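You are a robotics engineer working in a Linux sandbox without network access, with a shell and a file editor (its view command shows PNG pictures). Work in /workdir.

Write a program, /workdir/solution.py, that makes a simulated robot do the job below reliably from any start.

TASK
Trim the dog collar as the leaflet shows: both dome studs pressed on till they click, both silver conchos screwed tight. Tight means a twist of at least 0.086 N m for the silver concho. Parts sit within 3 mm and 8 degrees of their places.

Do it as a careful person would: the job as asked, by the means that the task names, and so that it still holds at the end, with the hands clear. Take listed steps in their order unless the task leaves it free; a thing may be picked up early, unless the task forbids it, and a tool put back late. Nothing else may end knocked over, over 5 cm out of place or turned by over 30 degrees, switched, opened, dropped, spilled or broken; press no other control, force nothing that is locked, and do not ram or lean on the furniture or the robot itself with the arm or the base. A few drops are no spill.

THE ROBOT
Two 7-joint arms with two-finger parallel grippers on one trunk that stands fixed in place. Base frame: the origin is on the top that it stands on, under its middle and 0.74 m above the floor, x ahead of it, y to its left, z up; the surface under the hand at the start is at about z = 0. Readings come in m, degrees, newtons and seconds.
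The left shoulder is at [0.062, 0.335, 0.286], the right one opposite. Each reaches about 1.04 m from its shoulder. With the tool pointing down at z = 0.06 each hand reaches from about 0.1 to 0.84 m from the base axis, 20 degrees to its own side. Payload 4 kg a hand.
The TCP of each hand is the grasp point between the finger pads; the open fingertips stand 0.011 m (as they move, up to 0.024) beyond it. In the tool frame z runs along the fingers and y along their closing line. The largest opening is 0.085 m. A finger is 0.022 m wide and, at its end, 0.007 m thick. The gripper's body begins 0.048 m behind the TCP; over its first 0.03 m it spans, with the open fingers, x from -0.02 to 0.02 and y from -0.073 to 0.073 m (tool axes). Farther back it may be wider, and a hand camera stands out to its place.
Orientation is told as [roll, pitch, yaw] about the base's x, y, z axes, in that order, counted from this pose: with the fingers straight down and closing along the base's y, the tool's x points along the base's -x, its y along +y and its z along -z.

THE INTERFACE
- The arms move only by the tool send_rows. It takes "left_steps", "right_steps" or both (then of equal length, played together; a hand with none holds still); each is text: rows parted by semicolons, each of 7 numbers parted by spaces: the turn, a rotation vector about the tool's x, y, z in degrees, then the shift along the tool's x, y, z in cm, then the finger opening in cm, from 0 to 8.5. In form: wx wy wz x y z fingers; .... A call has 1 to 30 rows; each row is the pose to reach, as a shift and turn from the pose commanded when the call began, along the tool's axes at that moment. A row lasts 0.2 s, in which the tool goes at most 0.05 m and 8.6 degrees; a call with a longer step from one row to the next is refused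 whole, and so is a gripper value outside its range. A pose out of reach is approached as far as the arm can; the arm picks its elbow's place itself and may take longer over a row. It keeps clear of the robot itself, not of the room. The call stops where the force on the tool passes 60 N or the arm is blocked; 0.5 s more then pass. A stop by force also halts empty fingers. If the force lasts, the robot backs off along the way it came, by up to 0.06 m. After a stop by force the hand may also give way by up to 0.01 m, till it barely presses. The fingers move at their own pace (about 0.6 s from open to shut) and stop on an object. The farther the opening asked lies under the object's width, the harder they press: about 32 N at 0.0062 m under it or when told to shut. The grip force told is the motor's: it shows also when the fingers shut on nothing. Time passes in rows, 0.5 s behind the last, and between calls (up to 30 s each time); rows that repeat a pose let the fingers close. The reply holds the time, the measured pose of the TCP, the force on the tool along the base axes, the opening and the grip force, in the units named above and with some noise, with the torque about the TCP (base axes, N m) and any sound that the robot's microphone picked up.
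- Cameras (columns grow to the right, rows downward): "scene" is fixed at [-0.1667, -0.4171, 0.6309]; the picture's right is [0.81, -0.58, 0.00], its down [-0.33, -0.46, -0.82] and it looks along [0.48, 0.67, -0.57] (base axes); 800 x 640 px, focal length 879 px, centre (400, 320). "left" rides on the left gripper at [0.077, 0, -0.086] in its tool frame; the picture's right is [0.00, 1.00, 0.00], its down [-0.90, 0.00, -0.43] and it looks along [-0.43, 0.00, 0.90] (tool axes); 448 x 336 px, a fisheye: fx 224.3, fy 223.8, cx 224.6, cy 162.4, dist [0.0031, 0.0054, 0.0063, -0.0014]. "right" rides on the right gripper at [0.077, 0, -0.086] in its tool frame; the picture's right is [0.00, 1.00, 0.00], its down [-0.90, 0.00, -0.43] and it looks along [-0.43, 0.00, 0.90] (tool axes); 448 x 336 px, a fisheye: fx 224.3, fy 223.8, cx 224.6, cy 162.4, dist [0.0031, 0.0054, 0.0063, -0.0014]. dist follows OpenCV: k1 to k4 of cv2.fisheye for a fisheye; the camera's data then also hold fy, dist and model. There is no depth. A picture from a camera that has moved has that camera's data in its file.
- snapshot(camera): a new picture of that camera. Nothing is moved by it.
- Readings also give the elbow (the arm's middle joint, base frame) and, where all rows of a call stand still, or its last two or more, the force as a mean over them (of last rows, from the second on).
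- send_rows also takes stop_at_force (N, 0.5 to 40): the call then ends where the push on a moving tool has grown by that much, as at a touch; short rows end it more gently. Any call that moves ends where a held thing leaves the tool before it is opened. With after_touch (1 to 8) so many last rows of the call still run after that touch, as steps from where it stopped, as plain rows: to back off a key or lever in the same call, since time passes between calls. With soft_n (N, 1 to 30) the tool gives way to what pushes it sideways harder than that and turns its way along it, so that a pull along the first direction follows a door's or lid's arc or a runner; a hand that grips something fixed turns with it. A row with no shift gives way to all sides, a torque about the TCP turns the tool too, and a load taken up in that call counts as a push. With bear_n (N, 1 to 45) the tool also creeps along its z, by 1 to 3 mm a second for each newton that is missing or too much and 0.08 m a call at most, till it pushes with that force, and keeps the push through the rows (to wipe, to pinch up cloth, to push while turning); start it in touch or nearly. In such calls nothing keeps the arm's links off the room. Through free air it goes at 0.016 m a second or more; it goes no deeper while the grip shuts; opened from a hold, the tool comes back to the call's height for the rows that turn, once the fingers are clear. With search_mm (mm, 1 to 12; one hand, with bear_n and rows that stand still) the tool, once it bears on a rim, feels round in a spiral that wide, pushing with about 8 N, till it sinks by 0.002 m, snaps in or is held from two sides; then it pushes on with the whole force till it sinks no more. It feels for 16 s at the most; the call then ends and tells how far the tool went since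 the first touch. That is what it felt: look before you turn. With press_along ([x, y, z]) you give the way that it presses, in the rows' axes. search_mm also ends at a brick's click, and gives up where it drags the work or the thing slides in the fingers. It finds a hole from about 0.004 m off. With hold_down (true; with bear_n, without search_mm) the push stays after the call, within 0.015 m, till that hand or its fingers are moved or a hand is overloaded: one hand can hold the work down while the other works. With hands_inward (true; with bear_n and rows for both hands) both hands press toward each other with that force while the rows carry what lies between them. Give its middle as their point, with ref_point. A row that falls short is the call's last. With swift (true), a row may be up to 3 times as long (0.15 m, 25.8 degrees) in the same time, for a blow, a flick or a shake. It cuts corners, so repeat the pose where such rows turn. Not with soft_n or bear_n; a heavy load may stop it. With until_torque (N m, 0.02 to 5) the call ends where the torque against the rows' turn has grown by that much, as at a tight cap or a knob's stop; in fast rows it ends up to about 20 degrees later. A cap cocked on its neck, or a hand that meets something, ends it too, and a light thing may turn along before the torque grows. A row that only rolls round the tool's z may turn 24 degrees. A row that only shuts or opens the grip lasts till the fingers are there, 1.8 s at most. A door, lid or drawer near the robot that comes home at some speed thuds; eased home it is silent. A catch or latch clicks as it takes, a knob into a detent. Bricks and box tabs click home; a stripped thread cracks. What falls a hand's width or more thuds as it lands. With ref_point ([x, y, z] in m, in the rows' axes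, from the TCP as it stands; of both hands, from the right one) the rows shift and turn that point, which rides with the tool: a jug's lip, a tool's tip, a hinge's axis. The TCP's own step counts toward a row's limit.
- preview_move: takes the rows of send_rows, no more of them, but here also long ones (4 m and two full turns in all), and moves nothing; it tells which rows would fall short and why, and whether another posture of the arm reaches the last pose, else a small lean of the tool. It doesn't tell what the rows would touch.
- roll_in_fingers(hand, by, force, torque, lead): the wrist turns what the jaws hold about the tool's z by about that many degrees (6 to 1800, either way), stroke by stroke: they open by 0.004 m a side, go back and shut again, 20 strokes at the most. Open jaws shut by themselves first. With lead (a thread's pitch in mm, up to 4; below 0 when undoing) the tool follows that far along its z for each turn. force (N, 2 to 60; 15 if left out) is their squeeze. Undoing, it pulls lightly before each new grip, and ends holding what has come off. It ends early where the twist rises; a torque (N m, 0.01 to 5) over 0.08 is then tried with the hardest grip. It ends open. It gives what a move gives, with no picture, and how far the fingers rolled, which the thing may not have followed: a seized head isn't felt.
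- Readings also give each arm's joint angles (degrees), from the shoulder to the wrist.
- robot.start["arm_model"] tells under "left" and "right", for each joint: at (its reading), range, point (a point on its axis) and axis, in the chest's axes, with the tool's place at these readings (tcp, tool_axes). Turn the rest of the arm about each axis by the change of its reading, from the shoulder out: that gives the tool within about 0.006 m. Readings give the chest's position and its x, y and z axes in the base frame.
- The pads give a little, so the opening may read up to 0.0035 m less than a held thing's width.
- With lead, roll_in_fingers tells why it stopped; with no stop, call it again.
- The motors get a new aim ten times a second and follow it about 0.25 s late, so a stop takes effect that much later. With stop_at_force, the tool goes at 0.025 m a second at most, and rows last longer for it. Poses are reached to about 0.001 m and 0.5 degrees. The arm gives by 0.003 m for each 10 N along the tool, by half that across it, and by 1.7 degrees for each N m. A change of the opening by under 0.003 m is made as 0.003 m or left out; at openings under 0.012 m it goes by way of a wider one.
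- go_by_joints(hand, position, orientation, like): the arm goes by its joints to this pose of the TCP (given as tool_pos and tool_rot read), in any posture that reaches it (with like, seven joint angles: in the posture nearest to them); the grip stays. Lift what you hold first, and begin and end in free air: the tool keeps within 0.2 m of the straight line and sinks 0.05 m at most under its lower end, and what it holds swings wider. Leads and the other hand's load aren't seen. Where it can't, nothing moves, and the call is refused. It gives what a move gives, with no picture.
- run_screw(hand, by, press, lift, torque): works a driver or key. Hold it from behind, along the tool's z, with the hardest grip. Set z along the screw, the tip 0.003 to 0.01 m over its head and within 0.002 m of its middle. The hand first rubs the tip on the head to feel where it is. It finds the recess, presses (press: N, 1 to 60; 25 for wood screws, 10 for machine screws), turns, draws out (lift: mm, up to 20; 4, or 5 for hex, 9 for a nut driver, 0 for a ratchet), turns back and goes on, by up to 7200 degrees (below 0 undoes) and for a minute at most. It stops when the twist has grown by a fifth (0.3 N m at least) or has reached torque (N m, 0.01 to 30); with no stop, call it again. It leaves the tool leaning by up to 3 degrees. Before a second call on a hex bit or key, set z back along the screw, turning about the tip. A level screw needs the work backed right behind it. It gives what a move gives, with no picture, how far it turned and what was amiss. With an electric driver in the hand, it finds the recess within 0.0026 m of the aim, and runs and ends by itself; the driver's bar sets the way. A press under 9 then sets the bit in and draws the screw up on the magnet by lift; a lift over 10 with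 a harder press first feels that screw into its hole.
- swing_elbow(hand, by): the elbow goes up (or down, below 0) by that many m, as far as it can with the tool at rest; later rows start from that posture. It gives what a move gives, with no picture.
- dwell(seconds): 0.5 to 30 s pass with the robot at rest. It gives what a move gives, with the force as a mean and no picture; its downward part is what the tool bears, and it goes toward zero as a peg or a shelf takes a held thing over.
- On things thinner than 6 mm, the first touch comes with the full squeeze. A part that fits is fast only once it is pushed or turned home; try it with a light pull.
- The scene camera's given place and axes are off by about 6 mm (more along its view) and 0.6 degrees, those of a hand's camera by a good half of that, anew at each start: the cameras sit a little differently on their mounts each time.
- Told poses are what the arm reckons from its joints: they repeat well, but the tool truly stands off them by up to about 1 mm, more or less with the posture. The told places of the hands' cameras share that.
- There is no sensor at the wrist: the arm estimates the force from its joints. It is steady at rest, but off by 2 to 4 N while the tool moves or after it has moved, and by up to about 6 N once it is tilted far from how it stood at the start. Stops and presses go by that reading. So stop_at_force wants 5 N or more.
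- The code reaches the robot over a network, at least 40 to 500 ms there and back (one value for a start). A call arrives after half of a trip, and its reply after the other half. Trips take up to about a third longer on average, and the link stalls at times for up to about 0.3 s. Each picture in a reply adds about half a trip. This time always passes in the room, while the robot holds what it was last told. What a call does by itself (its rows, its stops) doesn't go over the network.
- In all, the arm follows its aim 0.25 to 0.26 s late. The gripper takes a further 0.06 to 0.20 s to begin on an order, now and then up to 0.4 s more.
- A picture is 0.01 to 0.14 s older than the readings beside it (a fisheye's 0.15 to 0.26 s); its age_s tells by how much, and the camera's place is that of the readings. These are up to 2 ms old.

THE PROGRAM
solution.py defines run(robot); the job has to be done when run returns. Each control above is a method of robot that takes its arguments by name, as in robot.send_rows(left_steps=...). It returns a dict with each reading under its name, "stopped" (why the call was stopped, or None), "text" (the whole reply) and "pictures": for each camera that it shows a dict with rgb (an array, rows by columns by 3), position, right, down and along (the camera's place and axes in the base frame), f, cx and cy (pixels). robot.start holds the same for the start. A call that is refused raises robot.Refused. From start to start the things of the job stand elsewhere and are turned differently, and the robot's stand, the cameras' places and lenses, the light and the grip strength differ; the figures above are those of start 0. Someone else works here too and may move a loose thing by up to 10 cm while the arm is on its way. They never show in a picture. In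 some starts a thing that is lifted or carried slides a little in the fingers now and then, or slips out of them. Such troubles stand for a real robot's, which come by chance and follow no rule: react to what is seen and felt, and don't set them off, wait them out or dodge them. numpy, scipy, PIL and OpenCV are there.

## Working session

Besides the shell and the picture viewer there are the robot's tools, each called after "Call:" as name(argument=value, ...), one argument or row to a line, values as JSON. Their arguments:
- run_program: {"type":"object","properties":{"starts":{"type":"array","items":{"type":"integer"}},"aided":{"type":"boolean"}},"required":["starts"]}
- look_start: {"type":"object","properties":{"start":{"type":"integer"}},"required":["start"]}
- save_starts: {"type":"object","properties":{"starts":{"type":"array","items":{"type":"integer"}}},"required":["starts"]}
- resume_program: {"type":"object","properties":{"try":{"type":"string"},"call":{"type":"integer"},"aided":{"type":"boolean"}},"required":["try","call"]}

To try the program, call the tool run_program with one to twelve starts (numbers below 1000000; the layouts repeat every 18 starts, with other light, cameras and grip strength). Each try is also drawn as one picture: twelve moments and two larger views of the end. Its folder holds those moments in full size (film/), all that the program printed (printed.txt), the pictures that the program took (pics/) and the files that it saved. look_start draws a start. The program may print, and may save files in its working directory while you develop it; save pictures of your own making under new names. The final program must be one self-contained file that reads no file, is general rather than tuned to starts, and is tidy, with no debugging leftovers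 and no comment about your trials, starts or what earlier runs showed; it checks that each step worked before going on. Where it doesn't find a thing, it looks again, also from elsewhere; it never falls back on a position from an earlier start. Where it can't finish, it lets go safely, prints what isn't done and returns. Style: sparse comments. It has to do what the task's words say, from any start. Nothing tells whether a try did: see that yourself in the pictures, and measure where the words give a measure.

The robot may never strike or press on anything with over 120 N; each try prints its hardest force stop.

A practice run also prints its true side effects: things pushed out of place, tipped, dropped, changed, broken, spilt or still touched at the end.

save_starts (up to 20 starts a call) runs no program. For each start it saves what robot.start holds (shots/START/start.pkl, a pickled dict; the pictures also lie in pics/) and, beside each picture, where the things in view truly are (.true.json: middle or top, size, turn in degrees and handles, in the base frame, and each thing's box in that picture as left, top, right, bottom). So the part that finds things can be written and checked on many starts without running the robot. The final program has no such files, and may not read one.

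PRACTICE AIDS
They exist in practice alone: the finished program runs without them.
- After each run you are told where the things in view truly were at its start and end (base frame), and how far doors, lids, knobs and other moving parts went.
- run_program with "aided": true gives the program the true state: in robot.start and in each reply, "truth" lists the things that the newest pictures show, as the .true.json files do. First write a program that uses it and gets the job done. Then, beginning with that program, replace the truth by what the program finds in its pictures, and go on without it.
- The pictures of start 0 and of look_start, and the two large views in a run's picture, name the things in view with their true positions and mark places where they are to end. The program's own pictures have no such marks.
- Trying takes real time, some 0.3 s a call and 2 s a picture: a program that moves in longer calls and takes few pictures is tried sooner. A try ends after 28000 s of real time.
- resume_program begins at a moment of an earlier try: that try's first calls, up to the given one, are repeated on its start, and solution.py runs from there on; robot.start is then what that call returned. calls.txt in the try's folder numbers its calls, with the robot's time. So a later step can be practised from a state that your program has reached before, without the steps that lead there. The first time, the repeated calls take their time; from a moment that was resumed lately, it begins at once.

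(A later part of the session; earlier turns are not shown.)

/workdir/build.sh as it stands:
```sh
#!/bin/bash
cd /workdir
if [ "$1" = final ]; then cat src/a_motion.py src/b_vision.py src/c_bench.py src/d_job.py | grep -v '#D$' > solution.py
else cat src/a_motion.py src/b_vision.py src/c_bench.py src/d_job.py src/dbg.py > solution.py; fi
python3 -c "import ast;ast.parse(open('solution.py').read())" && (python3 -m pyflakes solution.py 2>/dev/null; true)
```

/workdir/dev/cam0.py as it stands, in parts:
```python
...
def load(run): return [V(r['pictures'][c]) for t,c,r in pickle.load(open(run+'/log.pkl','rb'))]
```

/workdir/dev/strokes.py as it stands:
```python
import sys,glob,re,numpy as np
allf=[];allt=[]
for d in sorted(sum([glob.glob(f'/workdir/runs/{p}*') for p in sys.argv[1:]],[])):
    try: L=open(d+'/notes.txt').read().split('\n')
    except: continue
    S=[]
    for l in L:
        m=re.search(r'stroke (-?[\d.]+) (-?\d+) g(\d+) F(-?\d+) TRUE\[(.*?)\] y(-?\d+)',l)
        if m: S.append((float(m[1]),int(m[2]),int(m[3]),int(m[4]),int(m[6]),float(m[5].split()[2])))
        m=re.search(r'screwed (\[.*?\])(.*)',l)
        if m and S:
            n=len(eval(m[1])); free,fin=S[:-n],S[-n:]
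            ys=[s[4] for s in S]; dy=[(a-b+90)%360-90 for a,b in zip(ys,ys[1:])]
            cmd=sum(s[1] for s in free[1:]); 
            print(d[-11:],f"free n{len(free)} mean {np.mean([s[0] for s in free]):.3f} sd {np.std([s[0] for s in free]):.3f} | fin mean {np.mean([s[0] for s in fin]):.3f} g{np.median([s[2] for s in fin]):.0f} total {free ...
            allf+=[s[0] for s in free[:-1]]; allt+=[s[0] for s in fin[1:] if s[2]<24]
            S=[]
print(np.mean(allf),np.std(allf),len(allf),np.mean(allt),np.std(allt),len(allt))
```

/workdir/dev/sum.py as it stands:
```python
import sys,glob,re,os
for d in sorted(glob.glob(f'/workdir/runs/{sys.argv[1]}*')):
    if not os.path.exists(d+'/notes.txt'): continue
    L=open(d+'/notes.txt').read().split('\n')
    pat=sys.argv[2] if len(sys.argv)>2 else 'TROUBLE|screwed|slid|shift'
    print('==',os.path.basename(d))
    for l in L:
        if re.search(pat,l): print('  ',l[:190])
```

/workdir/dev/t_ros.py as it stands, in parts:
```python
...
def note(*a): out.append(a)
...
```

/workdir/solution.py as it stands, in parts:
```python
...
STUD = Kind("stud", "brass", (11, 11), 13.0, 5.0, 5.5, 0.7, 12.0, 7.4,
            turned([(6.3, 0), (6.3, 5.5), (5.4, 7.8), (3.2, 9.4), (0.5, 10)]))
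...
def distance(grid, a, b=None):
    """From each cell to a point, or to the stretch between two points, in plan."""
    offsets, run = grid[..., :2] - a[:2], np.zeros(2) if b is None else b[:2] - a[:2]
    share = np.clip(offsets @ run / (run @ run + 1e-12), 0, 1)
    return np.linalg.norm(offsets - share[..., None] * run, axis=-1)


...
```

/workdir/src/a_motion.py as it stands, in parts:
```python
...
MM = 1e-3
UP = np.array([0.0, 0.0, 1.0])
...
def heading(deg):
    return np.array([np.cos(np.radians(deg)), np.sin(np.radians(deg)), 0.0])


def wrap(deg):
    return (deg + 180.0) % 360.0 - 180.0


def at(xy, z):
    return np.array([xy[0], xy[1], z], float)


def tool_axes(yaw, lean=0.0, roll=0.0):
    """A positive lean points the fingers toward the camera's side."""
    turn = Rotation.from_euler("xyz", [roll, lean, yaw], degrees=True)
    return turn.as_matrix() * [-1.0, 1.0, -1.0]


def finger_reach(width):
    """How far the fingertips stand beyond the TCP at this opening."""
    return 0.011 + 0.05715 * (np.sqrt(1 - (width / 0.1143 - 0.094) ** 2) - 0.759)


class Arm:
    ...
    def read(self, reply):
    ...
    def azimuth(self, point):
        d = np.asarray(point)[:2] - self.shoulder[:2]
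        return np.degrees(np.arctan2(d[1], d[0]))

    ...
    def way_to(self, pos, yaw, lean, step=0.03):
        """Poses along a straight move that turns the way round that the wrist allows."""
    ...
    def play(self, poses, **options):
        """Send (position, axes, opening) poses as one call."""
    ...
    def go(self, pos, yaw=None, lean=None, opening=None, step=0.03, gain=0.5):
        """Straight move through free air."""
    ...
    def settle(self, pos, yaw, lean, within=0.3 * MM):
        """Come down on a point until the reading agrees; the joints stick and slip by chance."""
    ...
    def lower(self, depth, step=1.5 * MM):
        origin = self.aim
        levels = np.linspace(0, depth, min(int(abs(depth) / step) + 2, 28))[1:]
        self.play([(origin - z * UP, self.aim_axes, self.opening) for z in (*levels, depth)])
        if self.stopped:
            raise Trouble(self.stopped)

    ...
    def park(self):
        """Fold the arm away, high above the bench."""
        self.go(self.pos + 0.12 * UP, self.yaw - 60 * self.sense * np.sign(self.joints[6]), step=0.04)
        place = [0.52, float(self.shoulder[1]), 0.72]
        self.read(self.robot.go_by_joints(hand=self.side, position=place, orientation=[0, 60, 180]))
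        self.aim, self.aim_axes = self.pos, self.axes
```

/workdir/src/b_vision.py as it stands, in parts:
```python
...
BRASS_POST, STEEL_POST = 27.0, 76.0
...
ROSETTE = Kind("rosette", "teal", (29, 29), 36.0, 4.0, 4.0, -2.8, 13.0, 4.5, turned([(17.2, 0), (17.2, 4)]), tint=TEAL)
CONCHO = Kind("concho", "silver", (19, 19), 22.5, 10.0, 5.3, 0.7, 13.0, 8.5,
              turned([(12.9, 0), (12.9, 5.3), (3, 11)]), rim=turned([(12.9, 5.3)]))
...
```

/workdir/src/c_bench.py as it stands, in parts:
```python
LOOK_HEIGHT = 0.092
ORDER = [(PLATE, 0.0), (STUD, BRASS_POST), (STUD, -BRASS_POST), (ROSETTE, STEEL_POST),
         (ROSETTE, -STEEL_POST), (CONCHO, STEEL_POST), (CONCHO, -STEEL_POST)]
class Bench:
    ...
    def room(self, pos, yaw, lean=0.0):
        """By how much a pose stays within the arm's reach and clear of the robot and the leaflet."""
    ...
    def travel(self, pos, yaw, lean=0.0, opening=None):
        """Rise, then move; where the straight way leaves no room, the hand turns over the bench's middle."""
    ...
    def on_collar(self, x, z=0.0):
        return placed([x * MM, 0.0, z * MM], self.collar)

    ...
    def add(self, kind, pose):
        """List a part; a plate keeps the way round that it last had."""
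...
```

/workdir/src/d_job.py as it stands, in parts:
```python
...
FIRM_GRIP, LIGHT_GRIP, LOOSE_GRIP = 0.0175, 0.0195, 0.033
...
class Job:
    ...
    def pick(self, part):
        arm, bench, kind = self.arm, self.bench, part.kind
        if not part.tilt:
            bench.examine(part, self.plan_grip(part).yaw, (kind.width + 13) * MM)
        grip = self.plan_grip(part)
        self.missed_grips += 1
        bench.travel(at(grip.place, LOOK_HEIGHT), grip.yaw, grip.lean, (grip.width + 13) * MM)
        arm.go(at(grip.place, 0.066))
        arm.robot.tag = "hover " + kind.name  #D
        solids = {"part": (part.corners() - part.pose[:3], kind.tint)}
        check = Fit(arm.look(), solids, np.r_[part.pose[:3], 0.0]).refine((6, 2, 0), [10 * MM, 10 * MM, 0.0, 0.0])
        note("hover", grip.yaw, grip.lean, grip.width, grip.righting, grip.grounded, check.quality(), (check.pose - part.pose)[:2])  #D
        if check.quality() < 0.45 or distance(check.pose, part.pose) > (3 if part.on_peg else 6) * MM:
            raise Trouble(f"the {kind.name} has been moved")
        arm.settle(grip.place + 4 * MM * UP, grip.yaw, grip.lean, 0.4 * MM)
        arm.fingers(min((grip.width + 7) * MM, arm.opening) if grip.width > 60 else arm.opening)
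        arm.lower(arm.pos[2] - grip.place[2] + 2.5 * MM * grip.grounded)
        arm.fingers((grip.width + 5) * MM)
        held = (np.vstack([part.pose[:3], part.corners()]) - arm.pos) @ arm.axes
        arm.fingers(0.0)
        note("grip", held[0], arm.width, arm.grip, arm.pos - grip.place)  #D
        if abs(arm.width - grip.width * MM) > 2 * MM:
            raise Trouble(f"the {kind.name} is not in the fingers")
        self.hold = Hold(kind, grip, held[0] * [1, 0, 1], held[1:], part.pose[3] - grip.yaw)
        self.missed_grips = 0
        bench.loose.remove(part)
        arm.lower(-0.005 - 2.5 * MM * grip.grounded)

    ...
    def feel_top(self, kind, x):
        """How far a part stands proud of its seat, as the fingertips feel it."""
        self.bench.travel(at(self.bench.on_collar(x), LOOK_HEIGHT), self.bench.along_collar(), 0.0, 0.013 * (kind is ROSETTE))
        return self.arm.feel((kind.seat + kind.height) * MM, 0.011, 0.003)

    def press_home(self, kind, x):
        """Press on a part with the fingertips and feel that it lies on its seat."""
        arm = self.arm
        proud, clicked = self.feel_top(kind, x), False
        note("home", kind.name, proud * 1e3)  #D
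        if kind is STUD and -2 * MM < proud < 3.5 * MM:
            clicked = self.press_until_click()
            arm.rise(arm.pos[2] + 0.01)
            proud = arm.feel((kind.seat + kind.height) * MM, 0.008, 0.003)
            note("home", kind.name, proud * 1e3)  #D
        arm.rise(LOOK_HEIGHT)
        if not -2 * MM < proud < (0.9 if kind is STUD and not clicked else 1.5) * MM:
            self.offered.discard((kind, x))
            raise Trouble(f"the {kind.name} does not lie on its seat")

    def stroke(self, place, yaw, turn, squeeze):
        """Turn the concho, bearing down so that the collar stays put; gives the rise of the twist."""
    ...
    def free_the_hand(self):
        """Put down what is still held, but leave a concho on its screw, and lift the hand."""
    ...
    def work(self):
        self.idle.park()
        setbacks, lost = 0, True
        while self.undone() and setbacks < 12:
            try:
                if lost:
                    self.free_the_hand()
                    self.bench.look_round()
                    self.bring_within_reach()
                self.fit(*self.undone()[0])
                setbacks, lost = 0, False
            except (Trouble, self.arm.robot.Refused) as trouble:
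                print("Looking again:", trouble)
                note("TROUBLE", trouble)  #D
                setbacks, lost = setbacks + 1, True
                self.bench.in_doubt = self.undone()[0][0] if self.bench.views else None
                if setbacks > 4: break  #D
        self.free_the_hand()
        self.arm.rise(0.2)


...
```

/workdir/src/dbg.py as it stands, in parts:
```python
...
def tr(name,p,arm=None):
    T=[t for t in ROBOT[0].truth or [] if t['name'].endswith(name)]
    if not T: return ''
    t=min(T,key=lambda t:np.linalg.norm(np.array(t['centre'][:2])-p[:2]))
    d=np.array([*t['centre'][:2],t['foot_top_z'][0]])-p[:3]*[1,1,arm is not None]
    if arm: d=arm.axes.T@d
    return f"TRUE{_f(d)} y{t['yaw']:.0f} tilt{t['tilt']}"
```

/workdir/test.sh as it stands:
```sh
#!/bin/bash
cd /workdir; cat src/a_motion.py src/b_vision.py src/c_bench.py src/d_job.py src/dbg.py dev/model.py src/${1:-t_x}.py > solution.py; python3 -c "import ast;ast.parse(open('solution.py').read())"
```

```bash
cd /workdir && python3 - <<'E'
import pickle,glob,numpy as np
C=pickle.load(open('runs/037_start14/calls.pkl','rb'))
for n,name,tag,kw,r in C: print(kw, r['left_tool_pos'],r['left_tool_rot'],r['left_joint angles'],r['text'][-300:])
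for d in sorted(glob.glob('shots/*/start.pkl'),key=lambda p:int(p.split('/')[1])):
    s=pickle.load(open(d,'rb'))
    print(d.split('/')[1], s['left_tool_pos'],s['left_tool_rot'][2],s['left_joint angles'],'|',s['right_tool_pos'],s['right_tool_rot'][2],s['right_joint angles'][6], np.round(s['chest position'],3))
E
python3 dev/sum.py 037 "TROUBLE|screwed|slid|detour|study|set down"; python3 dev/strokes.py 037
```

```text
{'left_steps': '0.0116 0.0000 6.6667 -0.0023 0.0000 -1.3333 8.5000; 0.0233 0.0000 13.3333 -0.0047 0.0000 -2.6667 8.5000; 0.0349 0.0000 20.0000 -0.0070 0.0000 -4.0000 8.5000; 0.0465 0.0000 26.6666 -0.0093 0.0000 -5.3333 8.5000; 0.0582 0.0000 33.3333 -0.0116 0.0000 -6.6667 8.5000; 0.0698 0.0000 39.9999 -0.0140 0.0000 -8.0000 8.5000; 0.0814 0.0000 46.6666 -0.0163 0.0000 -9.3333 8.5000; 0.0931 0.0000 53.3333 -0.0186 0.0000 -10.6667 8.5000; 0.1047 0.0000 59.9999 -0.0209 0.0000 -12.0000 8.5000; 0.1047 0.0000 59.9999 -0.0209 0.0000 -12.0000 8.5000'} [0.5066, 0.3632, 0.4366] [1.2, 0.5, -59.3] [22.0, 20.9, 43.3, 61.0, -13.7, 102.0, -104.5] rip_force: 0.1
right_joint angles: [20.2, 27.8, -21.7, 84.3, 10.6, 69.8, 136.7]
right_elbow: [0.2441, -0.269, 0.6591]
left joints allow a turn about the tool's z of: [290.0, -80.0]
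chest position: [-0.0001, 0.0002, 0.2857]
chest axes: [[1.0, 0.0, -0.0001], [0.0, 1.0, 0.0001], [0.0001, -0.0001, 1.0]]
0 [0.2453, 0.2852, 0.2607] 0.1 [16.5, -13.4, 2.5, 126.9, 0.6, 66.6, 165.6] | [0.3753, 0.0211, 0.2736] 0.1 132.0 [-0.     0.     0.286]
1 [0.4065, 0.4777, 0.3173] 0.0 [20.1, 12.4, 53.9, 95.2, -10.2, 77.5, -144.6] | [0.375, 0.026, 0.2375] 0.1 130.8 [0.    0.    0.286]
2 [0.3111, 0.3387, 0.2775] 0.0 [-93.5, -21.4, -65.8, 116.1, -20.3, 74.1, -144.9] | [0.3763, 0.0087, 0.3243] 0.0 134.1 [-0.     0.     0.286]
3 [0.2264, 0.3002, 0.2683] 0.0 [-57.1, -26.4, -38.6, 126.8, -16.7, 75.0, -154.1] | [0.3758, 0.0128, 0.3139] 0.0 133.2 [0.    0.    0.286]
4 [0.4131, 0.3527, 0.3058] -0.1 [-128.8, -43.9, -72.5, 97.7, -41.6, 96.3, -123.0] | [0.3687, -0.0717, 0.337] 0.1 137.0 [-0.    -0.     0.286]
5 [0.2322, 0.2955, 0.2504] 0.1 [-66.1, -28.1, -45.5, 128.8, -20.5, 72.9, -149.6] | [0.3761, 0.0059, 0.3275] 0.0 133.8 [-0.     0.     0.286]
6 [0.4042, 0.3635, 0.25] 0.0 [-129.2, -41.6, -80.2, 106.5, -41.2, 83.9, -122.6] | [0.3747, -0.0303, 0.2974] 0.1 135.0 [ 0.    -0.     0.286]
7 [0.2971, 0.3505, 0.3087] 0.0 [-112.1, -40.6, -53.2, 113.0, -31.5, 93.6, -115.5] | [0.3714, 0.0609, 0.3396] 0.0 129.3 [-0.     0.     0.286]
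8 [0.4183, 0.3471, 0.2408] 0.0 [-128.5, -42.4, -83.1, 105.5, -42.5, 83.1, -125.9] | [0.453, -0.0793, 0.3139] 0.1 140.0 [ 0.    -0.     0.286]
9 [0.3551, 0.2926, 0.3438] 0.0 [-109.0, -40.0, -61.5, 100.1, -35.0, 99.6, -132.4] | [0.3758, -0.015, 0.2467] 0.0 134.7 [0.    0.    0.286]
10 [0.2045, 0.3159, 0.3148] 0.1 [-76.0, -36.9, -32.5, 121.2, -18.8, 91.1, -131.4] | [0.3764, 0.0083, 0.3251] 0.0 133.4 [ 0.    -0.     0.286]
11 [0.4651, 0.2822, 0.2639] 0.1 [-12.9, 18.1, -26.0, 95.1, 8.5, 68.7, 164.8] | [0.4461, -0.1101, 0.3133] 0.0 139.7 [-0.    -0.     0.286]
12 [0.241, 0.2888, 0.2547] 0.0 [-80.1, -35.9, -48.8, 127.1, -26.6, 79.6, -137.4] | [0.3754, 0.0236, 0.307] 0.0 133.5 [0.    0.    0.286]
13 [0.4107, 0.3561, 0.3354] -0.1 [14.6, 5.7, 21.3, 95.6, -2.1, 79.2, -172.9] | [0.4575, -0.0456, 0.2536] 0.0 135.7 [-0.    -0.     0.286]
14 [0.506, 0.3706, 0.32] 0.1 [31.2, 25.0, 56.8, 82.1, -20.9, 83.9, -154.7] | [0.4554, -0.0614, 0.2426] 0.0 136.7 [-0.     0.     0.286]
15 [0.3278, 0.323, 0.2474] 0.0 [-100.5, -21.6, -77.3, 118.2, -22.8, 68.4, -147.1] | [0.3751, 0.0319, 0.3197] 0.0 132.5 [-0.     0.     0.286]
16 [0.3623, 0.5107, 0.3423] 0.1 [-8.9, 5.6, 24.9, 94.4, -2.4, 80.6, -146.0] | [0.3705, 0.0678, 0.3248] -0.1 128.4 [-0.    -0.     0.286]
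17 [0.4324, 0.3287, 0.2581] 0.0 [34.9, 13.6, 43.4, 103.8, -10.2, 66.5, -168.2] | [0.4579, -0.043, 0.2503] -0.1 137.4 [-0.    -0.     0.286]
== 037_start11
   #326 v39 t630 screwed [0.23, 0.19, 0.09, 0.09, 0.17] -0.66
   #433 v44 t873 screwed [0.35, 0.23, 0.24, 0.12, -0.08] -0.54
== 037_start12
   #292 v39 t530 screwed [0.35, 0.36, 0.07, 0.06, 0.39] -0.81
   #396 v44 t764 screwed [0.01, 0.26, 0.28, 0.09, 0.1] -0.55
== 037_start14
== 037_start15
   #45 v12 t90 TROUBLE the right arm fell short (stopped in row 6 (right hand): the held thing left the tool; the commanded pose is now the measured one)
   #80 v27 t160 study plate 4 0.92 0.42 [360.0 109.6 17.4 -77.9] 0 0 TRUE[0.03 0.42 17.0] y-78 tilt0
   #259 v54 t471 TROUBLE stopped in row 5 (right hand): the held thing left the tool; the commanded pose is now the measured one
   #293 v69 t535 study concho 4 0.41 0.47 [386.6 228.3 17.0 -96.8] 0 0 TRUE[-0.61 0.72 17.0] y84 tilt0
   #425 v73 t844 screwed [0.01, 0.08, 0.2, -0.07, 0.0, 0.07, 0.25, 0.09, 0.02, -0.01, 0.09, 0.18, 0.32, -0.06, 0.13] -0.76
   #436 v78 t864 study concho 4 0.51 0.42 [347.6 -94.7 17.9 -96.8] 0 0 TRUE[-0.57 -0.31 17.0] y83 tilt0
   #556 v82 t1153 screwed [0.2, 0.03, 0.32, -0.05, -0.1, 0.12, 0.17, 0.29, -0.04, 0.37] -0.52
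== 037_start17
   #300 v39 t522 screwed [0.2, 0.26, 0.17, 0.21, 0.24] -0.54
   #403 v44 t742 screwed [0.19, 0.04, 0.14, 0.16, 0.22] -0.94
037_start11 free n18 mean 0.005 sd 0.149 | fin mean 0.154 g23 total 2086 slipfree 7 creep [21, 7, 5, 4, 4]  -0.66
037_start11 free n18 mean 0.057 sd 0.151 | fin mean 0.172 g22 total 2079 slipfree 1 creep [15, 5, 4, 4, 1]  -0.54
037_start12 free n18 mean 0.053 sd 0.146 | fin mean 0.246 g20 total 2083 slipfree 6 creep [17, 11, 7, 2, 1]  -0.81
037_start12 free n18 mean 0.113 sd 0.154 | fin mean 0.148 g20 total 2071 slipfree 6 creep [18, 8, 1, 1, 0]  -0.55
037_start15 free n18 mean 0.043 sd 0.105 | fin mean 0.087 g20 total 2088 slipfree -4 creep [7, 4, 7, 4, 0, 1, 1, 4, 3, 3, 0, 0, 1, -3, 2]  -0.76
037_start15 free n18 mean -0.007 sd 0.109 | fin mean 0.131 g19 total 2091 slipfree -6 creep [13, 5, 1, 4, 4, 1, 1, 2, 3, 1]  -0.52
037_start17 free n18 mean -0.037 sd 0.089 | fin mean 0.216 g19 total 2081 slipfree 9 creep [18, 8, 3, 4, 6]  -0.54
037_start17 free n17 mean 0.028 sd 0.133 | fin mean 0.150 g20 total 2083 slipfree 2 creep [26, 10, 2, 3, 4]  -0.94
0.03044444444444444 0.1350054411340612 135 0.1346153846153846 0.12855899880432337 39
```

```bash
cd /workdir && python3 - <<'E'
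p='src/a_motion.py'; s=open(p).read()
old=s[s.index('        self.go(self.pos + 0.12 * UP, self.yaw - 60'):s.index('        place = [0.52')]
new='''        way = self.way_to(self.pos + 0.12 * UP, self.yaw - 60 * self.sense * np.sign(self.joints[6]), None)
        self.play([(place, tool_axes(*angles), self.opening) for place, *angles in way])
        self.aim, self.aim_axes = self.pos, self.axes
'''
s=s.replace(old,new); open(p,'w').write(s)
p='src/d_job.py'; s=open(p).read()
s=s.replace("        self.idle.park()\n        setbacks","        setbacks")
s=s.replace('''                if lost:
                    self.free_the_hand()
''','''                if self.idle.pos[2] < 0.65:
                    self.idle.park()
                if lost:
                    self.free_the_hand()
''')
open(p,'w').write(s)
E
cat > src/t_off.py <<'E'

ORDER[:] = [(ROSETTE, STEEL_POST), (CONCHO, STEEL_POST), (ROSETTE, -STEEL_POST), (CONCHO, -STEEL_POST)]
_fp = Job.find_post
DONE = set()
def fp(self, x, yaw):
    if self.hold.kind is CONCHO and x not in DONE:
        DONE.add(x)
        rng = np.random.default_rng(int(self.bench.collar[0] * 1e7))
        a = rng.uniform(0, 360); r = 1.8 if x > 0 else 2.8
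        off = r * MM * heading(a)
        self.hold.foot = self.hold.foot + self.arm.axes.T @ off
        note('INJECT', r, wrap(a - yaw))
    _fp(self, x, yaw)
    note('after', tr(self.hold.kind.name, self.bench.on_collar(x)), tr('collar', self.bench.collar))
Job.find_post = fp
def st(self, x):
    arm, bench = self.arm, self.bench
    place = bench.on_collar(x, CONCHO.seat + 1.4) + finger_reach(CONCHO.width * MM) * UP
    middle = arm.azimuth(place) - 180
    yaws = [a for a in np.arange(middle + 60, middle - 100, -5) if bench.room(place, a) > 0]
    yaw, span = yaws[0], min(yaws[0] - yaws[-1], 120)
    bench.travel(at(place, LOOK_HEIGHT), yaw, 0.0, 0.036)
    arm.settle(place + 0.012 * UP, yaw, 0.0, 0.5 * MM)
    arm.lower(arm.pos[2] - place[2], step=3 * MM)
    for _ in range(6): self.stroke(place, yaw, span, LIGHT_GRIP)
    note('top', self.feel_top(CONCHO, x) * 1e3)
Job.screw_tight = st
E
./test.sh t_off
```

```text
(no output)
```

View /workdir/runs/037_start15/film.png

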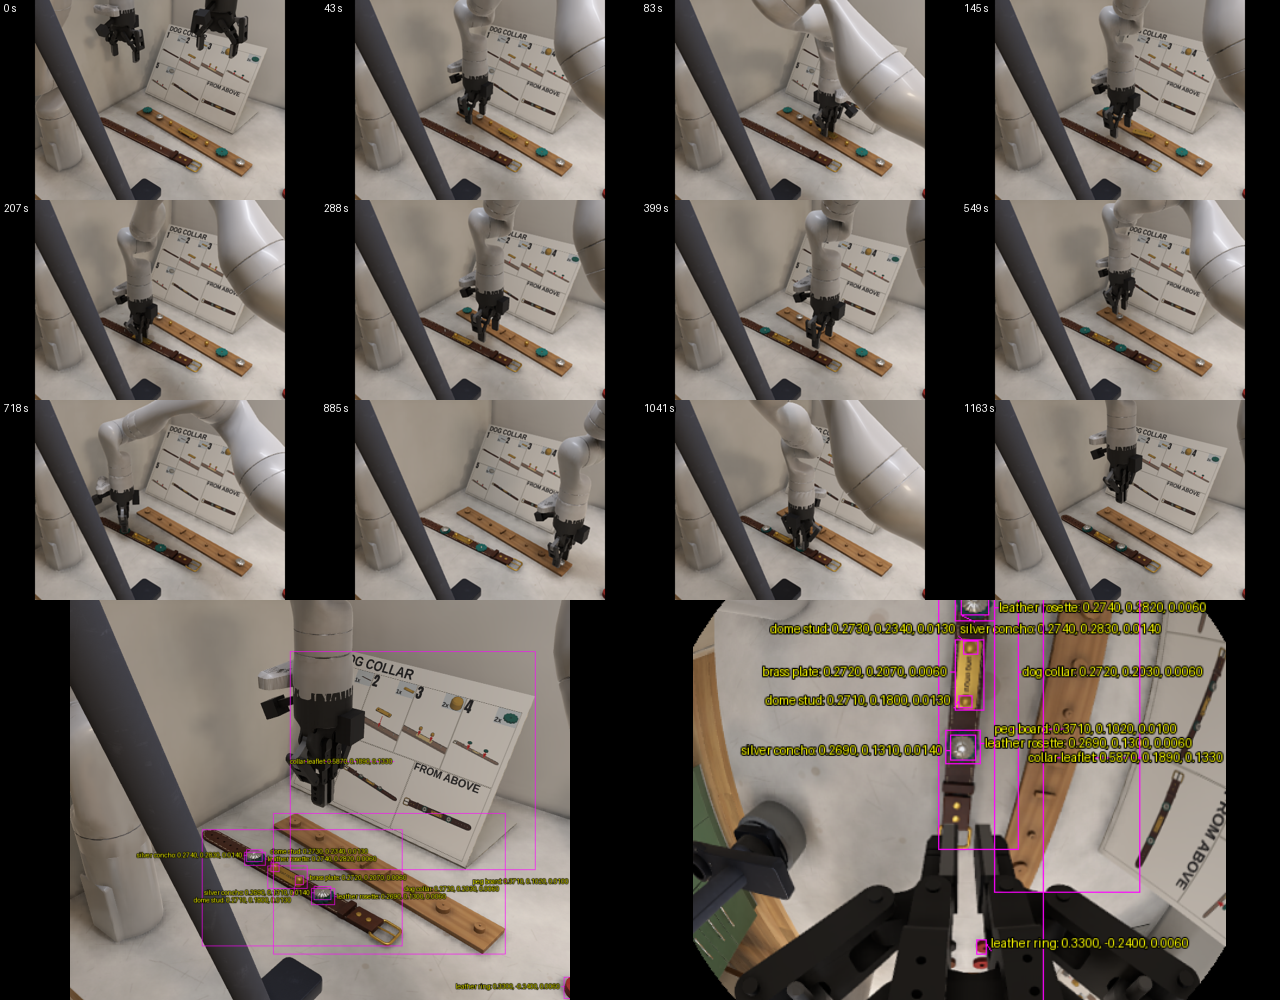

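Call:
run_program(
  starts=[14,4,9],
  aided=true,
)

```text
start 14: the program ran to its end; ended at 377 s after 208 calls; force stops 0; side effects: none; picture: runs/038_start14/film.png
truly, at the start (base frame, m): dog collar middle [0.291, 0.026, 0.006], turned -82.0 degrees; brass plate middle [0.409, 0.089, 0.018], turned -87.0 degrees; leather rosette middle [0.398, 0.283, 0.019], turned -87.0 degrees; leather rosette middle [0.416, -0.044, 0.019], turned -87.0 degrees; silver concho middle [0.402, 0.219, 0.022], turned 93.0 degrees; dome stud middle [0.405, 0.166, 0.022], turned 93.0 degrees; silver concho middle [0.42, -0.106, 0.022], turned 93.0 degrees; dome stud middle [0.413, 0.012, 0.022], turned 93.0 degrees; peg board middle [0.409, 0.091, 0.01], turned -87.0 degrees; collar leaflet middle [0.582, 0.145, 0.133], turned -95.0 degrees; maul head middle [0.42, -0.295, 0.031], turned -90.0 degrees; leather ring middle [0.33, -0.24, 0.006], turned -90.0 degrees; leather ring middle [0.26, -0.24, 0.006], turned -90.0 degrees; leather ring middle [0.33, -0.31, 0.006], turned -90.0 degrees; leather ring middle [0.26, -0.31, 0.006], turned -90.0 degrees; maul leaflet middle [0.619, -0.45, 0.133], turned -90.0 degrees
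truly, at the end (base frame, m): dog collar middle [0.292, 0.029, 0.006], turned -84.0 degrees; brass plate middle [0.409, 0.089, 0.018], turned -87.0 degrees; leather rosette middle [0.285, 0.101, 0.007], turned -84.0 degrees; leather rosette middle [0.301, -0.051, 0.007], turned -84.0 degrees; silver concho middle [0.285, 0.101, 0.016], turned 108.0 degrees; dome stud middle [0.405, 0.166, 0.022], turned 93.0 degrees; silver concho middle [0.3, -0.05, 0.016], turned 94.0 degrees; dome stud middle [0.413, 0.012, 0.022], turned 93.0 degrees; peg board middle [0.409, 0.091, 0.01], turned -87.0 degrees; collar leaflet middle [0.582, 0.145, 0.133], turned -95.0 degrees; leather ring middle [0.26, -0.24, 0.006], turned -90.0 degrees; leather ring middle [0.33, -0.24, 0.006], turned -90.0 degrees; maul head middle [0.42, -0.295, 0.031], turned -90.0 degrees
The collar is trimmed.

start 4: the program ran to its end; ended at 446 s after 242 calls; force stops 0; side effects: none; picture: runs/038_start4/film.png
truly, at the start (base frame, m): dog collar middle [0.221, 0.136, 0.006], turned 104.0 degrees; brass plate middle [0.405, 0.047, 0.018], turned -87.0 degrees; leather rosette middle [0.393, 0.242, 0.019], turned -87.0 degrees; leather rosette middle [0.413, -0.085, 0.019], turned -87.0 degrees; silver concho middle [0.397, 0.177, 0.022], turned 93.0 degrees; dome stud middle [0.4, 0.124, 0.022], turned 93.0 degrees; silver concho middle [0.417, -0.147, 0.022], turned 93.0 degrees; dome stud middle [0.41, -0.029, 0.022], turned 93.0 degrees; collar leaflet middle [0.602, 0.026, 0.133], turned -98.0 degrees; peg board middle [0.405, 0.05, 0.01], turned -87.0 degrees; leather ring middle [0.33, -0.24, 0.006], turned -90.0 degrees; maul head middle [0.42, -0.295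, 0.031], turned -90.0 degrees; leather ring middle [0.26, -0.24, 0.006], turned -90.0 degrees; leather ring middle [0.33, -0.31, 0.006], turned -90.0 degrees; leather ring middle [0.26, -0.31, 0.006], turned -90.0 degrees
truly, at the end (base frame, m): dog collar middle [0.215, 0.133, 0.006], turned 105.0 degrees; brass plate middle [0.405, 0.047, 0.018], turned -87.0 degrees; leather rosette middle [0.194, 0.21, 0.007], turned -78.0 degrees; leather rosette middle [0.233, 0.063, 0.007], turned -74.0 degrees; silver concho middle [0.195, 0.21, 0.016], turned 91.0 degrees; dome stud middle [0.4, 0.124, 0.022], turned 93.0 degrees; silver concho middle [0.234, 0.063, 0.016], turned 112.0 degrees; dome stud middle [0.41, -0.029, 0.022], turned 93.0 degrees; peg board middle [0.405, 0.05, 0.01], turned -87.0 degrees; leather ring middle [0.26, -0.24, 0.006], turned -90.0 degrees; leather ring middle [0.33, -0.24, 0.006], turned -90.0 degrees; collar leaflet middle [0.602, 0.026, 0.133], turned -98.0 degrees; leather ring middle [0.26, -0.31, 0.006], turned -90.0 degrees; leather ring middle [0.33, -0.31, 0.006], turned -90.0 degrees; maul head middle [0.42, -0.295, 0.031], turned -90.0 degrees
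Looking again: the concho has been moved
The collar is trimmed.

start 9: the program ran to its end; ended at 573 s after 329 calls; force stops 0; side effects: none; picture: runs/038_start9/film.png
truly, at the start (base frame, m): dog collar middle [0.191, 0.037, 0.006], turned -112.0 degrees; brass plate middle [0.376, 0.077, 0.018], turned -92.0 degrees; leather rosette middle [0.382, 0.272, 0.019], turned -92.0 degrees; leather rosette middle [0.373, -0.056, 0.019], turned -92.0 degrees; silver concho middle [0.38, 0.207, 0.022], turned 88.0 degrees; dome stud middle [0.379, 0.154, 0.022], turned 88.0 degrees; silver concho middle [0.371, -0.118, 0.022], turned 88.0 degrees; dome stud middle [0.374, 0.0, 0.022], turned 88.0 degrees; collar leaflet middle [0.571, 0.018, 0.133], turned -90.0 degrees; peg board middle [0.376, 0.08, 0.01], turned -92.0 degrees; leather ring middle [0.33, -0.24, 0.006], turned -90.0 degrees; leather ring middle [0.26, -0.24, 0.006], turned -90.0 degrees; maul head middle [0.42, -0.295, 0.031], turned -90.0 degrees; leather ring middle [0.33, -0.31, 0.006], turned -90.0 degrees; leather ring middle [0.26, -0.31, 0.006], turned -90.0 degrees
truly, at the end (base frame, m): dog collar middle [0.195, 0.034, 0.006], turned -115.0 degrees; brass plate middle [0.377, 0.077, 0.018], turned -92.0 degrees; leather rosette middle [0.226, 0.1, 0.007], turned -115.0 degrees; leather rosette middle [0.162, -0.038, 0.007], turned -116.0 degrees; silver concho middle [0.225, 0.1, 0.016], turned 175.0 degrees; dome stud middle [0.379, 0.154, 0.022], turned 88.0 degrees; silver concho middle [0.161, -0.038, 0.016], turned 77.0 degrees; dome stud middle [0.375, 0.0, 0.022], turned 88.0 degrees; peg board middle [0.377, 0.08, 0.01], turned -92.0 degrees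; collar leaflet middle [0.571, 0.018, 0.133], turned -90.0 degrees; leather ring middle [0.26, -0.24, 0.006], turned -90.0 degrees; leather ring middle [0.33, -0.24, 0.006], turned -90.0 degrees
Looking again: the collar is not as it was
Looking again: the concho is not on its place
The collar is trimmed.
```

```bash
cd /workdir; python3 dev/sum.py 038 "INJECT|after .*|probe concho|TROUBLE|top |hover .* 22.50|study|part concho|aim" | cut -c1-200
```

```text
== 038_start14
   #30 v10 t58 aim 76.00 1.00 {'strap': 1.0, ('post', 76.0): 1.0} [-0.02 1.08 0 0.05]
   #51 v13 t87 after TRUE[-0.32 -0.93 10.0] y-82 tilt0 TRUE[-0.35 1.86 -1] y-82 tilt0
   #57 v14 t97 aim 76.00 0.99 {'strap': 0.97, ('rosette', 76.0): 1.0} [-0.34 0.28 0 -0.05]
   #63 v15 t107 part concho 0.0252 [0.38] [296.9 -47.8 8.5 -81.7] [-5 3 0 0]
   #63 v15 t107 aim 76.00 0.99 {'strap': 0.97, ('rosette', 76.0): 1.0} [0.34 -0.11 0 -0.01]
   #65 v16 t110 part concho 0.79 [1.0] [419.1 -104.6 17.0 -86.9] [-0.39 0.39 0 0]
   #68 v17 t112 hover -86.89 0.0000 22.50 0.0001 False 0.97 [0.47 -2.43]
   #79 v18 t127 INJECT 1.80 89.14
   #83 v18 t134 probe concho [-0.06 -0.13] depth 0.70 [-1 -4 7.2] []
   #83 v18 t134 after TRUE[-1.25 -1.09 12.0] y99 tilt0 TRUE[-1.35 2.7 -1] y-82 tilt0
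   #88 v19 t143 part concho 0.95 [1.0] [299.9 -51.0 8.5 -81.8] [-2.39 -0.12 0 0]
   #88 v19 t143 aim 76.00 0.99 {'strap': 0.97, ('rosette', 76.0): 1.0} [-1.56 0.22 0 -0.61]
   #114 v19 t206 top 1.74
   #117 v20 t211 aim -76.00 0.92 {'strap': 0.98, ('post', -76.0): 1.0, ('post', -27.0): 0.75} [-0.32 0.26 0 -0.13]
   #139 v23 t243 after TRUE[0.46 -1.14 10.0] y-82 tilt0 TRUE[-0.47 2.21 -1] y-82 tilt0
   #145 v24 t253 aim -76.00 0.91 {'strap': 0.96, ('post', -27.0): 0.75, ('rosette', -76.0): 1.0} [-0.25 0.1 0 0.06]
   #151 v25 t263 part concho 0.0239 [0.4] [276.5 95.5 8.5 -82.4] [-2.72 -4.74 0 0]
   #151 v25 t263 aim -76.00 0.88 {'strap': 0.98, ('post', -27.0): 0.83, ('rosette', -76.0): 1.0} [0.02 -0.06 0 0.02]
   #153 v26 t266 part concho 0.87 [1.0] [401.3 219.6 17.0 -86.9] [-0.55 0.07 0 0]
   #156 v27 t269 hover -86.89 0.0000 22.50 0.0001 False 0.93 [0.64 -0.86]
   #167 v28 t284 INJECT 2.80 -129.85
   #172 v28 t293 probe concho [-0.05 0.03] depth 0.50 [1.1 -2.9 3.5] []
   #172 v28 t293 after TRUE[2.8 -2.16 12.0] y98 tilt0 TRUE[1.76 1.17 -1] y-83 tilt0
   #177 v29 t301 part concho 0.96 [1.0] [281.3 98.5 8.5 -82.4] [2.11 -1.63 0 0]
   #177 v29 t301 aim -76.00 0.90 {'strap': 0.97, ('post', -27.0): 0.83, ('rosette', -76.0): 1.0} [1.64 -1.83 0 -0.39]
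   #204 v29 t368 top 1.82
== 038_start4
   #30 v10 t57 aim 76.00 0.93 {'strap': 0.94, ('post', 27.0): 1.0, ('post', 76.0): 1.0} [0.26 -0.07 0 0.01]
   #49 v13 t84 after TRUE[1.12 -0.71 9] y-76 tilt0 TRUE[1.45 -4.04 -1] y104 tilt0
   #55 v14 t94 aim 76.00 0.97 {'strap': 0.95, ('post', 27.0): 1.0, ('rosette', 76.0): 1.0} [0.35 -0.82 0 -0.11]
   #61 v15 t105 part concho 0.0310 [0.69] [205.9 215.6 8.5 104.1] [4.57 2.69 0 0]
   #61 v15 t105 aim 76.00 0.93 {'strap': 0.94, ('post', 27.0): 1.0, ('rosette', 76.0): 1.0} [-0.06 0.66 0 0]
   #63 v16 t107 part concho 0.81 [0.86] [397.5 178.3 17.0 -86.6] [-0.08 0.35 0 0]
   #66 v17 t110 hover -86.55 0.0000 22.50 0.0001 False 0.95 [-0.16 -0.96]
   #77 v18 t126 INJECT 1.80 21.01
   #81 v18 t133 probe concho [0.14 0.21] depth 0.71 [-0.8 1 3.1] []
   #81 v18 t133 after TRUE[-0.31 0.42 12.0] y100 tilt0 TRUE[1.16 -2.87 -1] y104 tilt0
   #86 v19 t142 part concho 0.98 [1.0] [201.0 214.7 8.5 104.1] [-0.32 1.1 0 0]
   #86 v19 t142 aim 76.00 0.96 {'strap': 0.91, ('post', 27.0): 1.0, ('rosette', 76.0): 1.0} [-0.28 0.84 0 0.15]
   #112 v19 t206 top 1.46
   #115 v20 t211 aim -76.00 0.97 {'strap': 0.86, ('post', -76.0): 1.0, ('post', -27.0): 1.0} [-3.48 -4.93 0 0.17]
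   #135 v23 t240 after TRUE[-0.02 -2.18 10.0] y-76 tilt0 TRUE[1.93 -4.78 -1] y104 tilt0
   #141 v24 t250 aim -76.00 0.89 {'strap': 0.84, ('post', -27.0): 0.67, ('rosette', -76.0): 1.0} [0.41 -0.64 0 -0.02]
   #147 v25 t260 part concho 0.0257 [0.57] [233.3 55.3 8.5 104.4] [-2.06 -6.23 0 0]
   #147 v25 t260 aim -76.00 0.85 {'strap': 0.85, ('post', -27.0): 0.67, ('rosette', -76.0): 1.0} [-0.29 -0.4 0 0.03]
   #149 v26 t263 part concho 0.70 [0.89] [416.4 -145.2 17.0 -86.6] [-0.7 1.23 0 0]
   #152 v27 t266 hover -86.55 0.0000 22.50 0.0001 False 0.93 [0.36 -3.03]
   #152 v27 t266 TROUBLE the concho has been moved
   #178 v38 t311 part concho 0.0268 [0.55] [233.0 57.1 8.5 104.4] [-2.04 -4.34 0 0]
   #178 v38 t311 aim -76.00 0.89 {'strap': 0.82, ('post', -27.0): 0.67, ('rosette', -76.0): 1.0} [0.42 -0.18 0 0.01]
   #187 v42 t330 study concho 4 0.91 0.46 [416.5 -146.2 17.0 -86.6] 0 0 TRUE[0.48 -0.78 17.0] y93 tilt0
   #191 v43 t342 part concho 0.70 [0.89] [416.5 -145.7 17.0 -86.6] [-0.06 0.56 0 0]
   #194 v44 t345 hover -86.57 0.0000 22.50 0.0001 False 0.96 [0.15 -2.22]
   #204 v45 t359 INJECT 2.80 65.17
   #207 v45 t365 probe concho [-0.07 0.12] depth 0.49 [-1.9 0.6 5.1] []
   #207 v45 t365 after TRUE[-1.44 -0.26 12.0] y111 tilt1 TRUE[-1.49 -3.85 -1] y105 tilt1
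   #212 v46 t373 part concho 0.92 [1.0] [233.2 61.8 8.5 104.4] [-2.23 0.53 0 0]
   #212 v46 t373 aim -76.00 0.89 {'strap': 0.81, ('post', -27.0): 0.83, ('rosette', -76.0): 1.0} [-2.81 0.87 0 0.29]
   #238 v46 t437 top 1.74
== 038_start9
   #30 v10 t56 aim 76.00 1.00 {'strap': 1.0, ('post', 76.0): 1.0} [1.28 1.46 0 0]
   #50 v13 t83 after TRUE[-0.44 -1.19 10.0] y-112 tilt0 TRUE[0.57 1.55 -1] y-112 tilt0
   #56 v14 t93 aim 76.00 0.99 {'strap': 0.97, ('rosette', 76.0): 1.0} [0.36 0.29 0 0.04]
   #62 v15 t103 part concho 0.0256 [0.37] [165.5 -39.1 8.5 -112.4] [2.62 -4.56 0 0]
   #62 v15 t103 aim 76.00 1.06 {'strap': 0.97, ('post', 27.0): 1.2, ('rosette', 76.0): 1.0} [0.39 -0.11 0 -0.05]
   #64 v16 t105 part concho 0.77 [0.93] [372.1 -116.3 17.0 -91.8] [0.16 0.49 0 0]
   #67 v17 t108 hover -91.76 0.0000 22.50 0.0001 False 0.91 [-0.22 -2.68]
   #77 v18 t121 INJECT 1.80 121.78
   #82 v18 t129 probe concho [-0.16 0.04] depth 0.69 [-0.2 -3 10.3] []
   #82 v18 t129 after TRUE[-2.17 -1.39 12.0] y67 tilt0 TRUE[-1.18 1.36 -1] y-112 tilt0
   #87 v19 t137 part concho 0.97 [1.0] [162.3 -35.5 8.5 -112.4] [-0.87 -0.92 0 0]
   #87 v19 t137 aim 76.00 1.03 {'strap': 0.97, ('post', 27.0): 1.12, ('rosette', 76.0): 1.0} [-1.06 -0.16 0 0.29]
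   #113 v19 t198 top 1.98
   #116 v20 t202 aim -76.00 0.40 {'strap': 0.77, ('post', -76.0): 0.17, ('post', -27.0): 0.17} [-1.02 -1.96 0 -1.56]
   #116 v20 t202 TROUBLE the collar is not as it was
   #141 v31 t245 aim -76.00 0.91 {'strap': 0.96, ('post', -76.0): 1.0, ('post', -27.0): 0.75} [0.86 0.89 0 0.03]
   #149 v35 t257 study rosette 4 0.91 0.45 [382.5 273.2 17.0 -91.6] 0 0 TRUE[-0.53 -1.17 17.0] y-92 tilt0
   #171 v38 t291 after TRUE[-1.1 -0.9 10.0] y-115 tilt0 TRUE[0.6 2.17 -1] y-115 tilt0
   #177 v39 t300 aim -76.00 0.90 {'strap': 0.96, ('post', -27.0): 0.75, ('rosette', -76.0): 1.0} [0.2 -0.17 0 -0.14]
   #183 v40 t310 part concho 0.0265 [0.47] [221.6 105.7 8.5 -114.8] [-2.83 5.01 0 0]
   #183 v40 t310 aim -76.00 0.89 {'strap': 0.95, ('post', -27.0): 0.75, ('rosette', -76.0): 1.0} [-0.31 0.04 0 -0.01]
   #185 v41 t313 part concho 0.84 [0.96] [381.6 208.6 17.0 -91.6] [-0.49 0.57 0 0]
   #188 v42 t315 hover -91.64 0.0000 22.50 0.0001 False 0.80 [-0.26 -0.83]
   #198 v43 t328 INJECT 2.80 -36.32
   #203 v43 t337 probe concho [-0.18 -0.11] depth 0.28 [-1.3 -2.6 9.1] []
   #203 v43 t337 after TRUE[1.83 0.31 13.0] y66 tilt1 TRUE[0.71 2.3 -1] y-115 tilt0
   #208 v44 t345 part concho 0.98 [1.0] [228.9 101.8 8.5 -114.8] [4.76 1.11 0 0]
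   #208 v44 t345 aim -76.00 0.86 {'strap': 0.94, ('post', -27.0): 0.92, ('rosette', -76.0): 0.82} [0.36 0.03 0 -0.03]
   #208 v44 t345 TROUBLE the concho is not on its place
   #233 v55 t387 part concho 0.95 [1.0] [229.2 101.6 8.5 -114.7] [5.68 1.55 0 0]
   #233 v55 t387 aim -76.00 0.86 {'strap': 0.94, ('post', -27.0): 0.75, ('rosette', -76.0): 0.82} [1.2 0.61 0 -0.08]
   #241 v59 t399 study concho 4 0.33 0.48 [229.7 101.4 12.4 -90.0] 23 0 TRUE[-1.65 -0.43 7] y71 tilt19
   #246 v60 t418 hover -180.00 0.0000 22.50 23.00 False 0.95 [0.05 0.23]
   #266 v62 t450 part concho 0.0289 [0.47] [221.3 105.7 8.5 -114.8] [-3.52 5.11 0 0]
   #266 v62 t450 aim -76.00 0.91 {'strap': 0.96, ('post', -27.0): 0.75, ('rosette', -76.0): 1.0} [-0.46 0.18 0 -0.02]
   #274 v66 t462 study concho 4 0.61 0.41 [288.2 80.3 0.35 25.1] 0 0 TRUE[-0.21 -0.26 0] y-171 tilt0
   #277 v67 t471 part concho 0.65 [0.78] [288.5 81.0 0 25.1] [0.32 0.73 0 0]
   #280 v68 t474 hover -91.67 0.0000 22.50 0.0001 False 0.84 [-0.69 -1.01]
   #293 v69 t491 probe concho [0.1 0.21] depth 0.70 [1.3 -2.2 5.9] []
   #293 v69 t491 after TRUE[-0.35 -1.76 12.0] y167 tilt0 TRUE[1.54 1.22 -1] y-115 tilt0
   #298 v70 t499 part concho 0.95 [1.0] [225.0 100.3 8.5 -114.8] [0.63 -0.49 0 0]
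   #298 v70 t499 aim -76.00 0.88 {'strap': 0.95, ('post', -27.0): 0.75, ('rosette', -76.0): 1.0} [0.78 -0.22 0 0.11]
   #325 v70 t564 top 2.08
```

```bash
cd /workdir && python3 - <<'E'
import glob,re,numpy as np
P=[];H={}
for d in sorted(glob.glob('runs/0[23]*')):
    if int(d[5:8])<26: continue
    try: L=open(d+'/notes.txt').read().split('\n')
    except: continue
    cur=[]
    for l in L:
        m=re.search(r'home stud (-?[\d.]+)',l)
        if m: cur.append(float(m[1]))
        m=re.search(r' bear (\d+) .*\] (\[.*\])$',l)
        if m: cur.append((int(m[1]),'snap' in m[2]))
        if 'FITTED stud' in l or 'TROUBLE' in l:
            if cur: P.append((d[5:],cur))
            cur=[]
        m=re.search(r'hover \S+ \S+ (\S+) \S+ \S+ (\S+) \[(.*)\]',l)
        if m: H.setdefault(m[1],[]).append([float(m[2])]+[float(v) for v in m[3].split()])
for p in P: print(p)
for k,v in H.items():
    v=np.array(v); n=np.hypot(v[:,1],v[:,2]); print(k,len(v),'q min',np.sort(v[:,0])[:4],'off max',np.sort(n)[-6:].round(2))
E
```

```text
('026_start3', [0.96, (20, False), (32, True), -0.0398])
('026_start3', [0.96, (20, False), (32, True), -0.16])
('026_start4', [0.89, (20, True), -0.12])
('026_start4', [0.88, (20, False), (32, True), -0.12])
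('026_start5', [0.66, (20, True), -0.0053])
('026_start5', [0.81, (20, True), -0.11])
('027_start1', [0.69, (20, True), -0.14])
('027_start1', [0.96, (20, False), (32, True), -0.32])
('027_start2', [1.08, (20, False), (32, True), 0.0139])
('027_start2', [0.68, (20, True), -0.21])
('027_start3', [1.01, (20, False), (32, True), 0.31])
('027_start3', [1.05, (20, True), 0.15])
('028_start16', [1.18, (20, True), -0.14])
('028_start16', [0.78, (20, True), 0.0565])
('028_start2', [1.04, (20, False), (32, True), -0.24])
('028_start2', [0.76, (20, True), -0.32])
('028_start6', [0.64, (20, True), -0.0589])
('028_start6', [1.26, (20, True), 0.0411])
('028_start7', [0.91, (20, True), -0.29])
('028_start7', [0.86, (20, False), (32, True), -0.12])
('029_start13', [0.96, (20, True), -0.0056])
('029_start13', [0.89, (20, True), 0.0563])
('033_start10', [0.64, (20, True), -0.16])
('033_start10', [0.82, (20, True), -0.0831])
('033_start9', [0.72, (20, True), -0.32])
('033_start9', [1.08, (20, False), (32, True), -0.0247])
('034_start10', [0.68, (20, True), -0.14])
('034_start10', [0.86, (20, True), -0.14])
('034_start12', [0.79, (20, True), -0.33])
('034_start12', [0.55, (20, False), (32, True), -0.45])
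('037_start11', [0.84, (20, True), -0.18])
('037_start11', [0.98, (20, True), -0.24])
('037_start12', [0.89, (20, True), -0.11])
('037_start12', [0.99, (20, True), -0.11])
('037_start15', [0.84, (20, True), -0.24])
('037_start15', [0.72, (20, True), -0.34])
('037_start17', [0.6, (20, True), -0.22])
('037_start17', [0.68, (20, True), -0.3])
22.00 16 q min [0.98 0.98 0.98 1.  ] off max [0.88 0.9  0.93 1.13 1.14 1.15]
72.00 1 q min [1.] off max [0.31]
13.00 31 q min [0.81 0.9  0.93 0.94] off max [1.38 1.39 1.55 1.6  1.69 2.97]
36.00 28 q min [0.97 0.98 0.99 0.99] off max [0.53 0.53 0.55 0.56 0.58 0.86]
22.50 34 q min [0.7  0.72 0.8  0.82] off max [2.48 2.63 2.64 2.69 2.73 3.05]
```

```bash
cd /workdir && python3 - <<'E'
p='src/d_job.py'; s=open(p).read()
s=s.replace("(0.9 if kind is STUD and not clicked else 1.5)","(0.4 if kind is STUD and not clicked else 1.5)")
s=s.replace("distance(check.pose, part.pose) > (3 if part.on_peg else 6) * MM","distance(check.pose, part.pose) > 5 * MM")
open(p,'w').write(s)
E
./build.sh final; wc -l solution.py; awk 'length>120{print FILENAME": "FNR": "length}' solution.py; grep -nE "note\(|\.tag|tr\(|dump|Spy|ROBOT[^ ]|open\(" solution.py; python3 - <<'E'
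import ast,re,collections
s=open('/workdir/solution.py').read(); t=ast.parse(s)
names=set()
for n in ast.walk(t):
    if isinstance(n,(ast.FunctionDef,ast.ClassDef)): names.add(n.name)
    if isinstance(n,ast.Name) and isinstance(n.ctx,ast.Store): names.add(n.id)
    if isinstance(n,ast.Attribute) and isinstance(n.ctx,ast.Store): names.add(n.attr)
    if isinstance(n,ast.arg): names.add(n.arg)
loads=collections.Counter()
for n in ast.walk(t):
    if isinstance(n,ast.Name) and isinstance(n.ctx,ast.Load): loads[n.id]+=1
    if isinstance(n,ast.Attribute) and isinstance(n.ctx,ast.Load): loads[n.attr]+=1
print('never read:',sorted(k for k in names if not loads[k]))
for f in ast.walk(t):
    if isinstance(f,ast.FunctionDef):
        st={n.id for n in ast.walk(f) if isinstance(n,ast.Name) and isinstance(n.ctx,ast.Store)}|{a.arg for a in f.args.args}
        ld={n.id for n in ast.walk(f) if isinstance(n,ast.Name) and isinstance(n.ctx,ast.Load)}
        if st-ld-{'_'}: print(f.name,st-ld)
E
```

```text
1310 solution.py
solution.py: 583: 121
solution.py: 855: 121
solution.py: 1017: 127
solution.py: 1026: 124
solution.py: 1168: 126
never read: ['_', '__init__', '__post_init__']
```

```bash
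cd /workdir && for n in 583 855 1017 1026 1168; do sed -n "$((n-1)),$((n+2))p" solution.py; echo; done
```

```text
            total += (0.1 * sample(haze, uv - 7 * normals) - sample(haze, uv + 3 * normals)).mean(1)
    return (total / len(views) + 0.02 * (part.tilt % 180 == 0) * kind.domed) * (corners[:, 2].min() + shifts[:, 2] > -MM)



            grid = floor_grid((0.3, self.board[1] + 0.08), (0.26, 0.36), (foot + kind.face) * MM, 1.5 * MM)
            weight = (grid[..., 0] < self.back_edge) * (grid[..., 1] > self.board[1] - 0.24) * (1 - distance(grid, near))
            for a, b, radius in [(pose, None, kind.width * MM) for pose in taken] + alike:
                weight *= distance(grid, a, b) > radius

                middle = wall + (shift - 0.15 * wanted_lean) * MM * heading(yaw)
                along, across = (abs((grid - middle) @ heading(yaw + a)) / MM - half for a, half in ((0, 12), (90, width / 2)))
                floor = relief[(along < 0) & (across > 0) & (across < 14.5)].max(initial=0.0)
                tips = max(wanted, floor)

                    flaws = (tips - wanted) / MM + 8 * slant + 0.15 * abs(shift) + 0.1 * abs(lean - wanted_lean)
                    plans.append((cost + flaws + 5 * (righting < -45) + self.dice.normal(0, 0.6 * self.missed_grips), grip))
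        if not plans:
            raise Trouble(f"the {kind.name} cannot be gripped where it lies")

        """How far a part stands proud of its seat, as the fingertips feel it."""
        self.bench.travel(at(self.bench.on_collar(x), LOOK_HEIGHT), self.bench.along_collar(), 0.0, 0.013 * (kind is ROSETTE))
        return self.arm.feel((kind.seat + kind.height) * MM, 0.011, 0.003)
```

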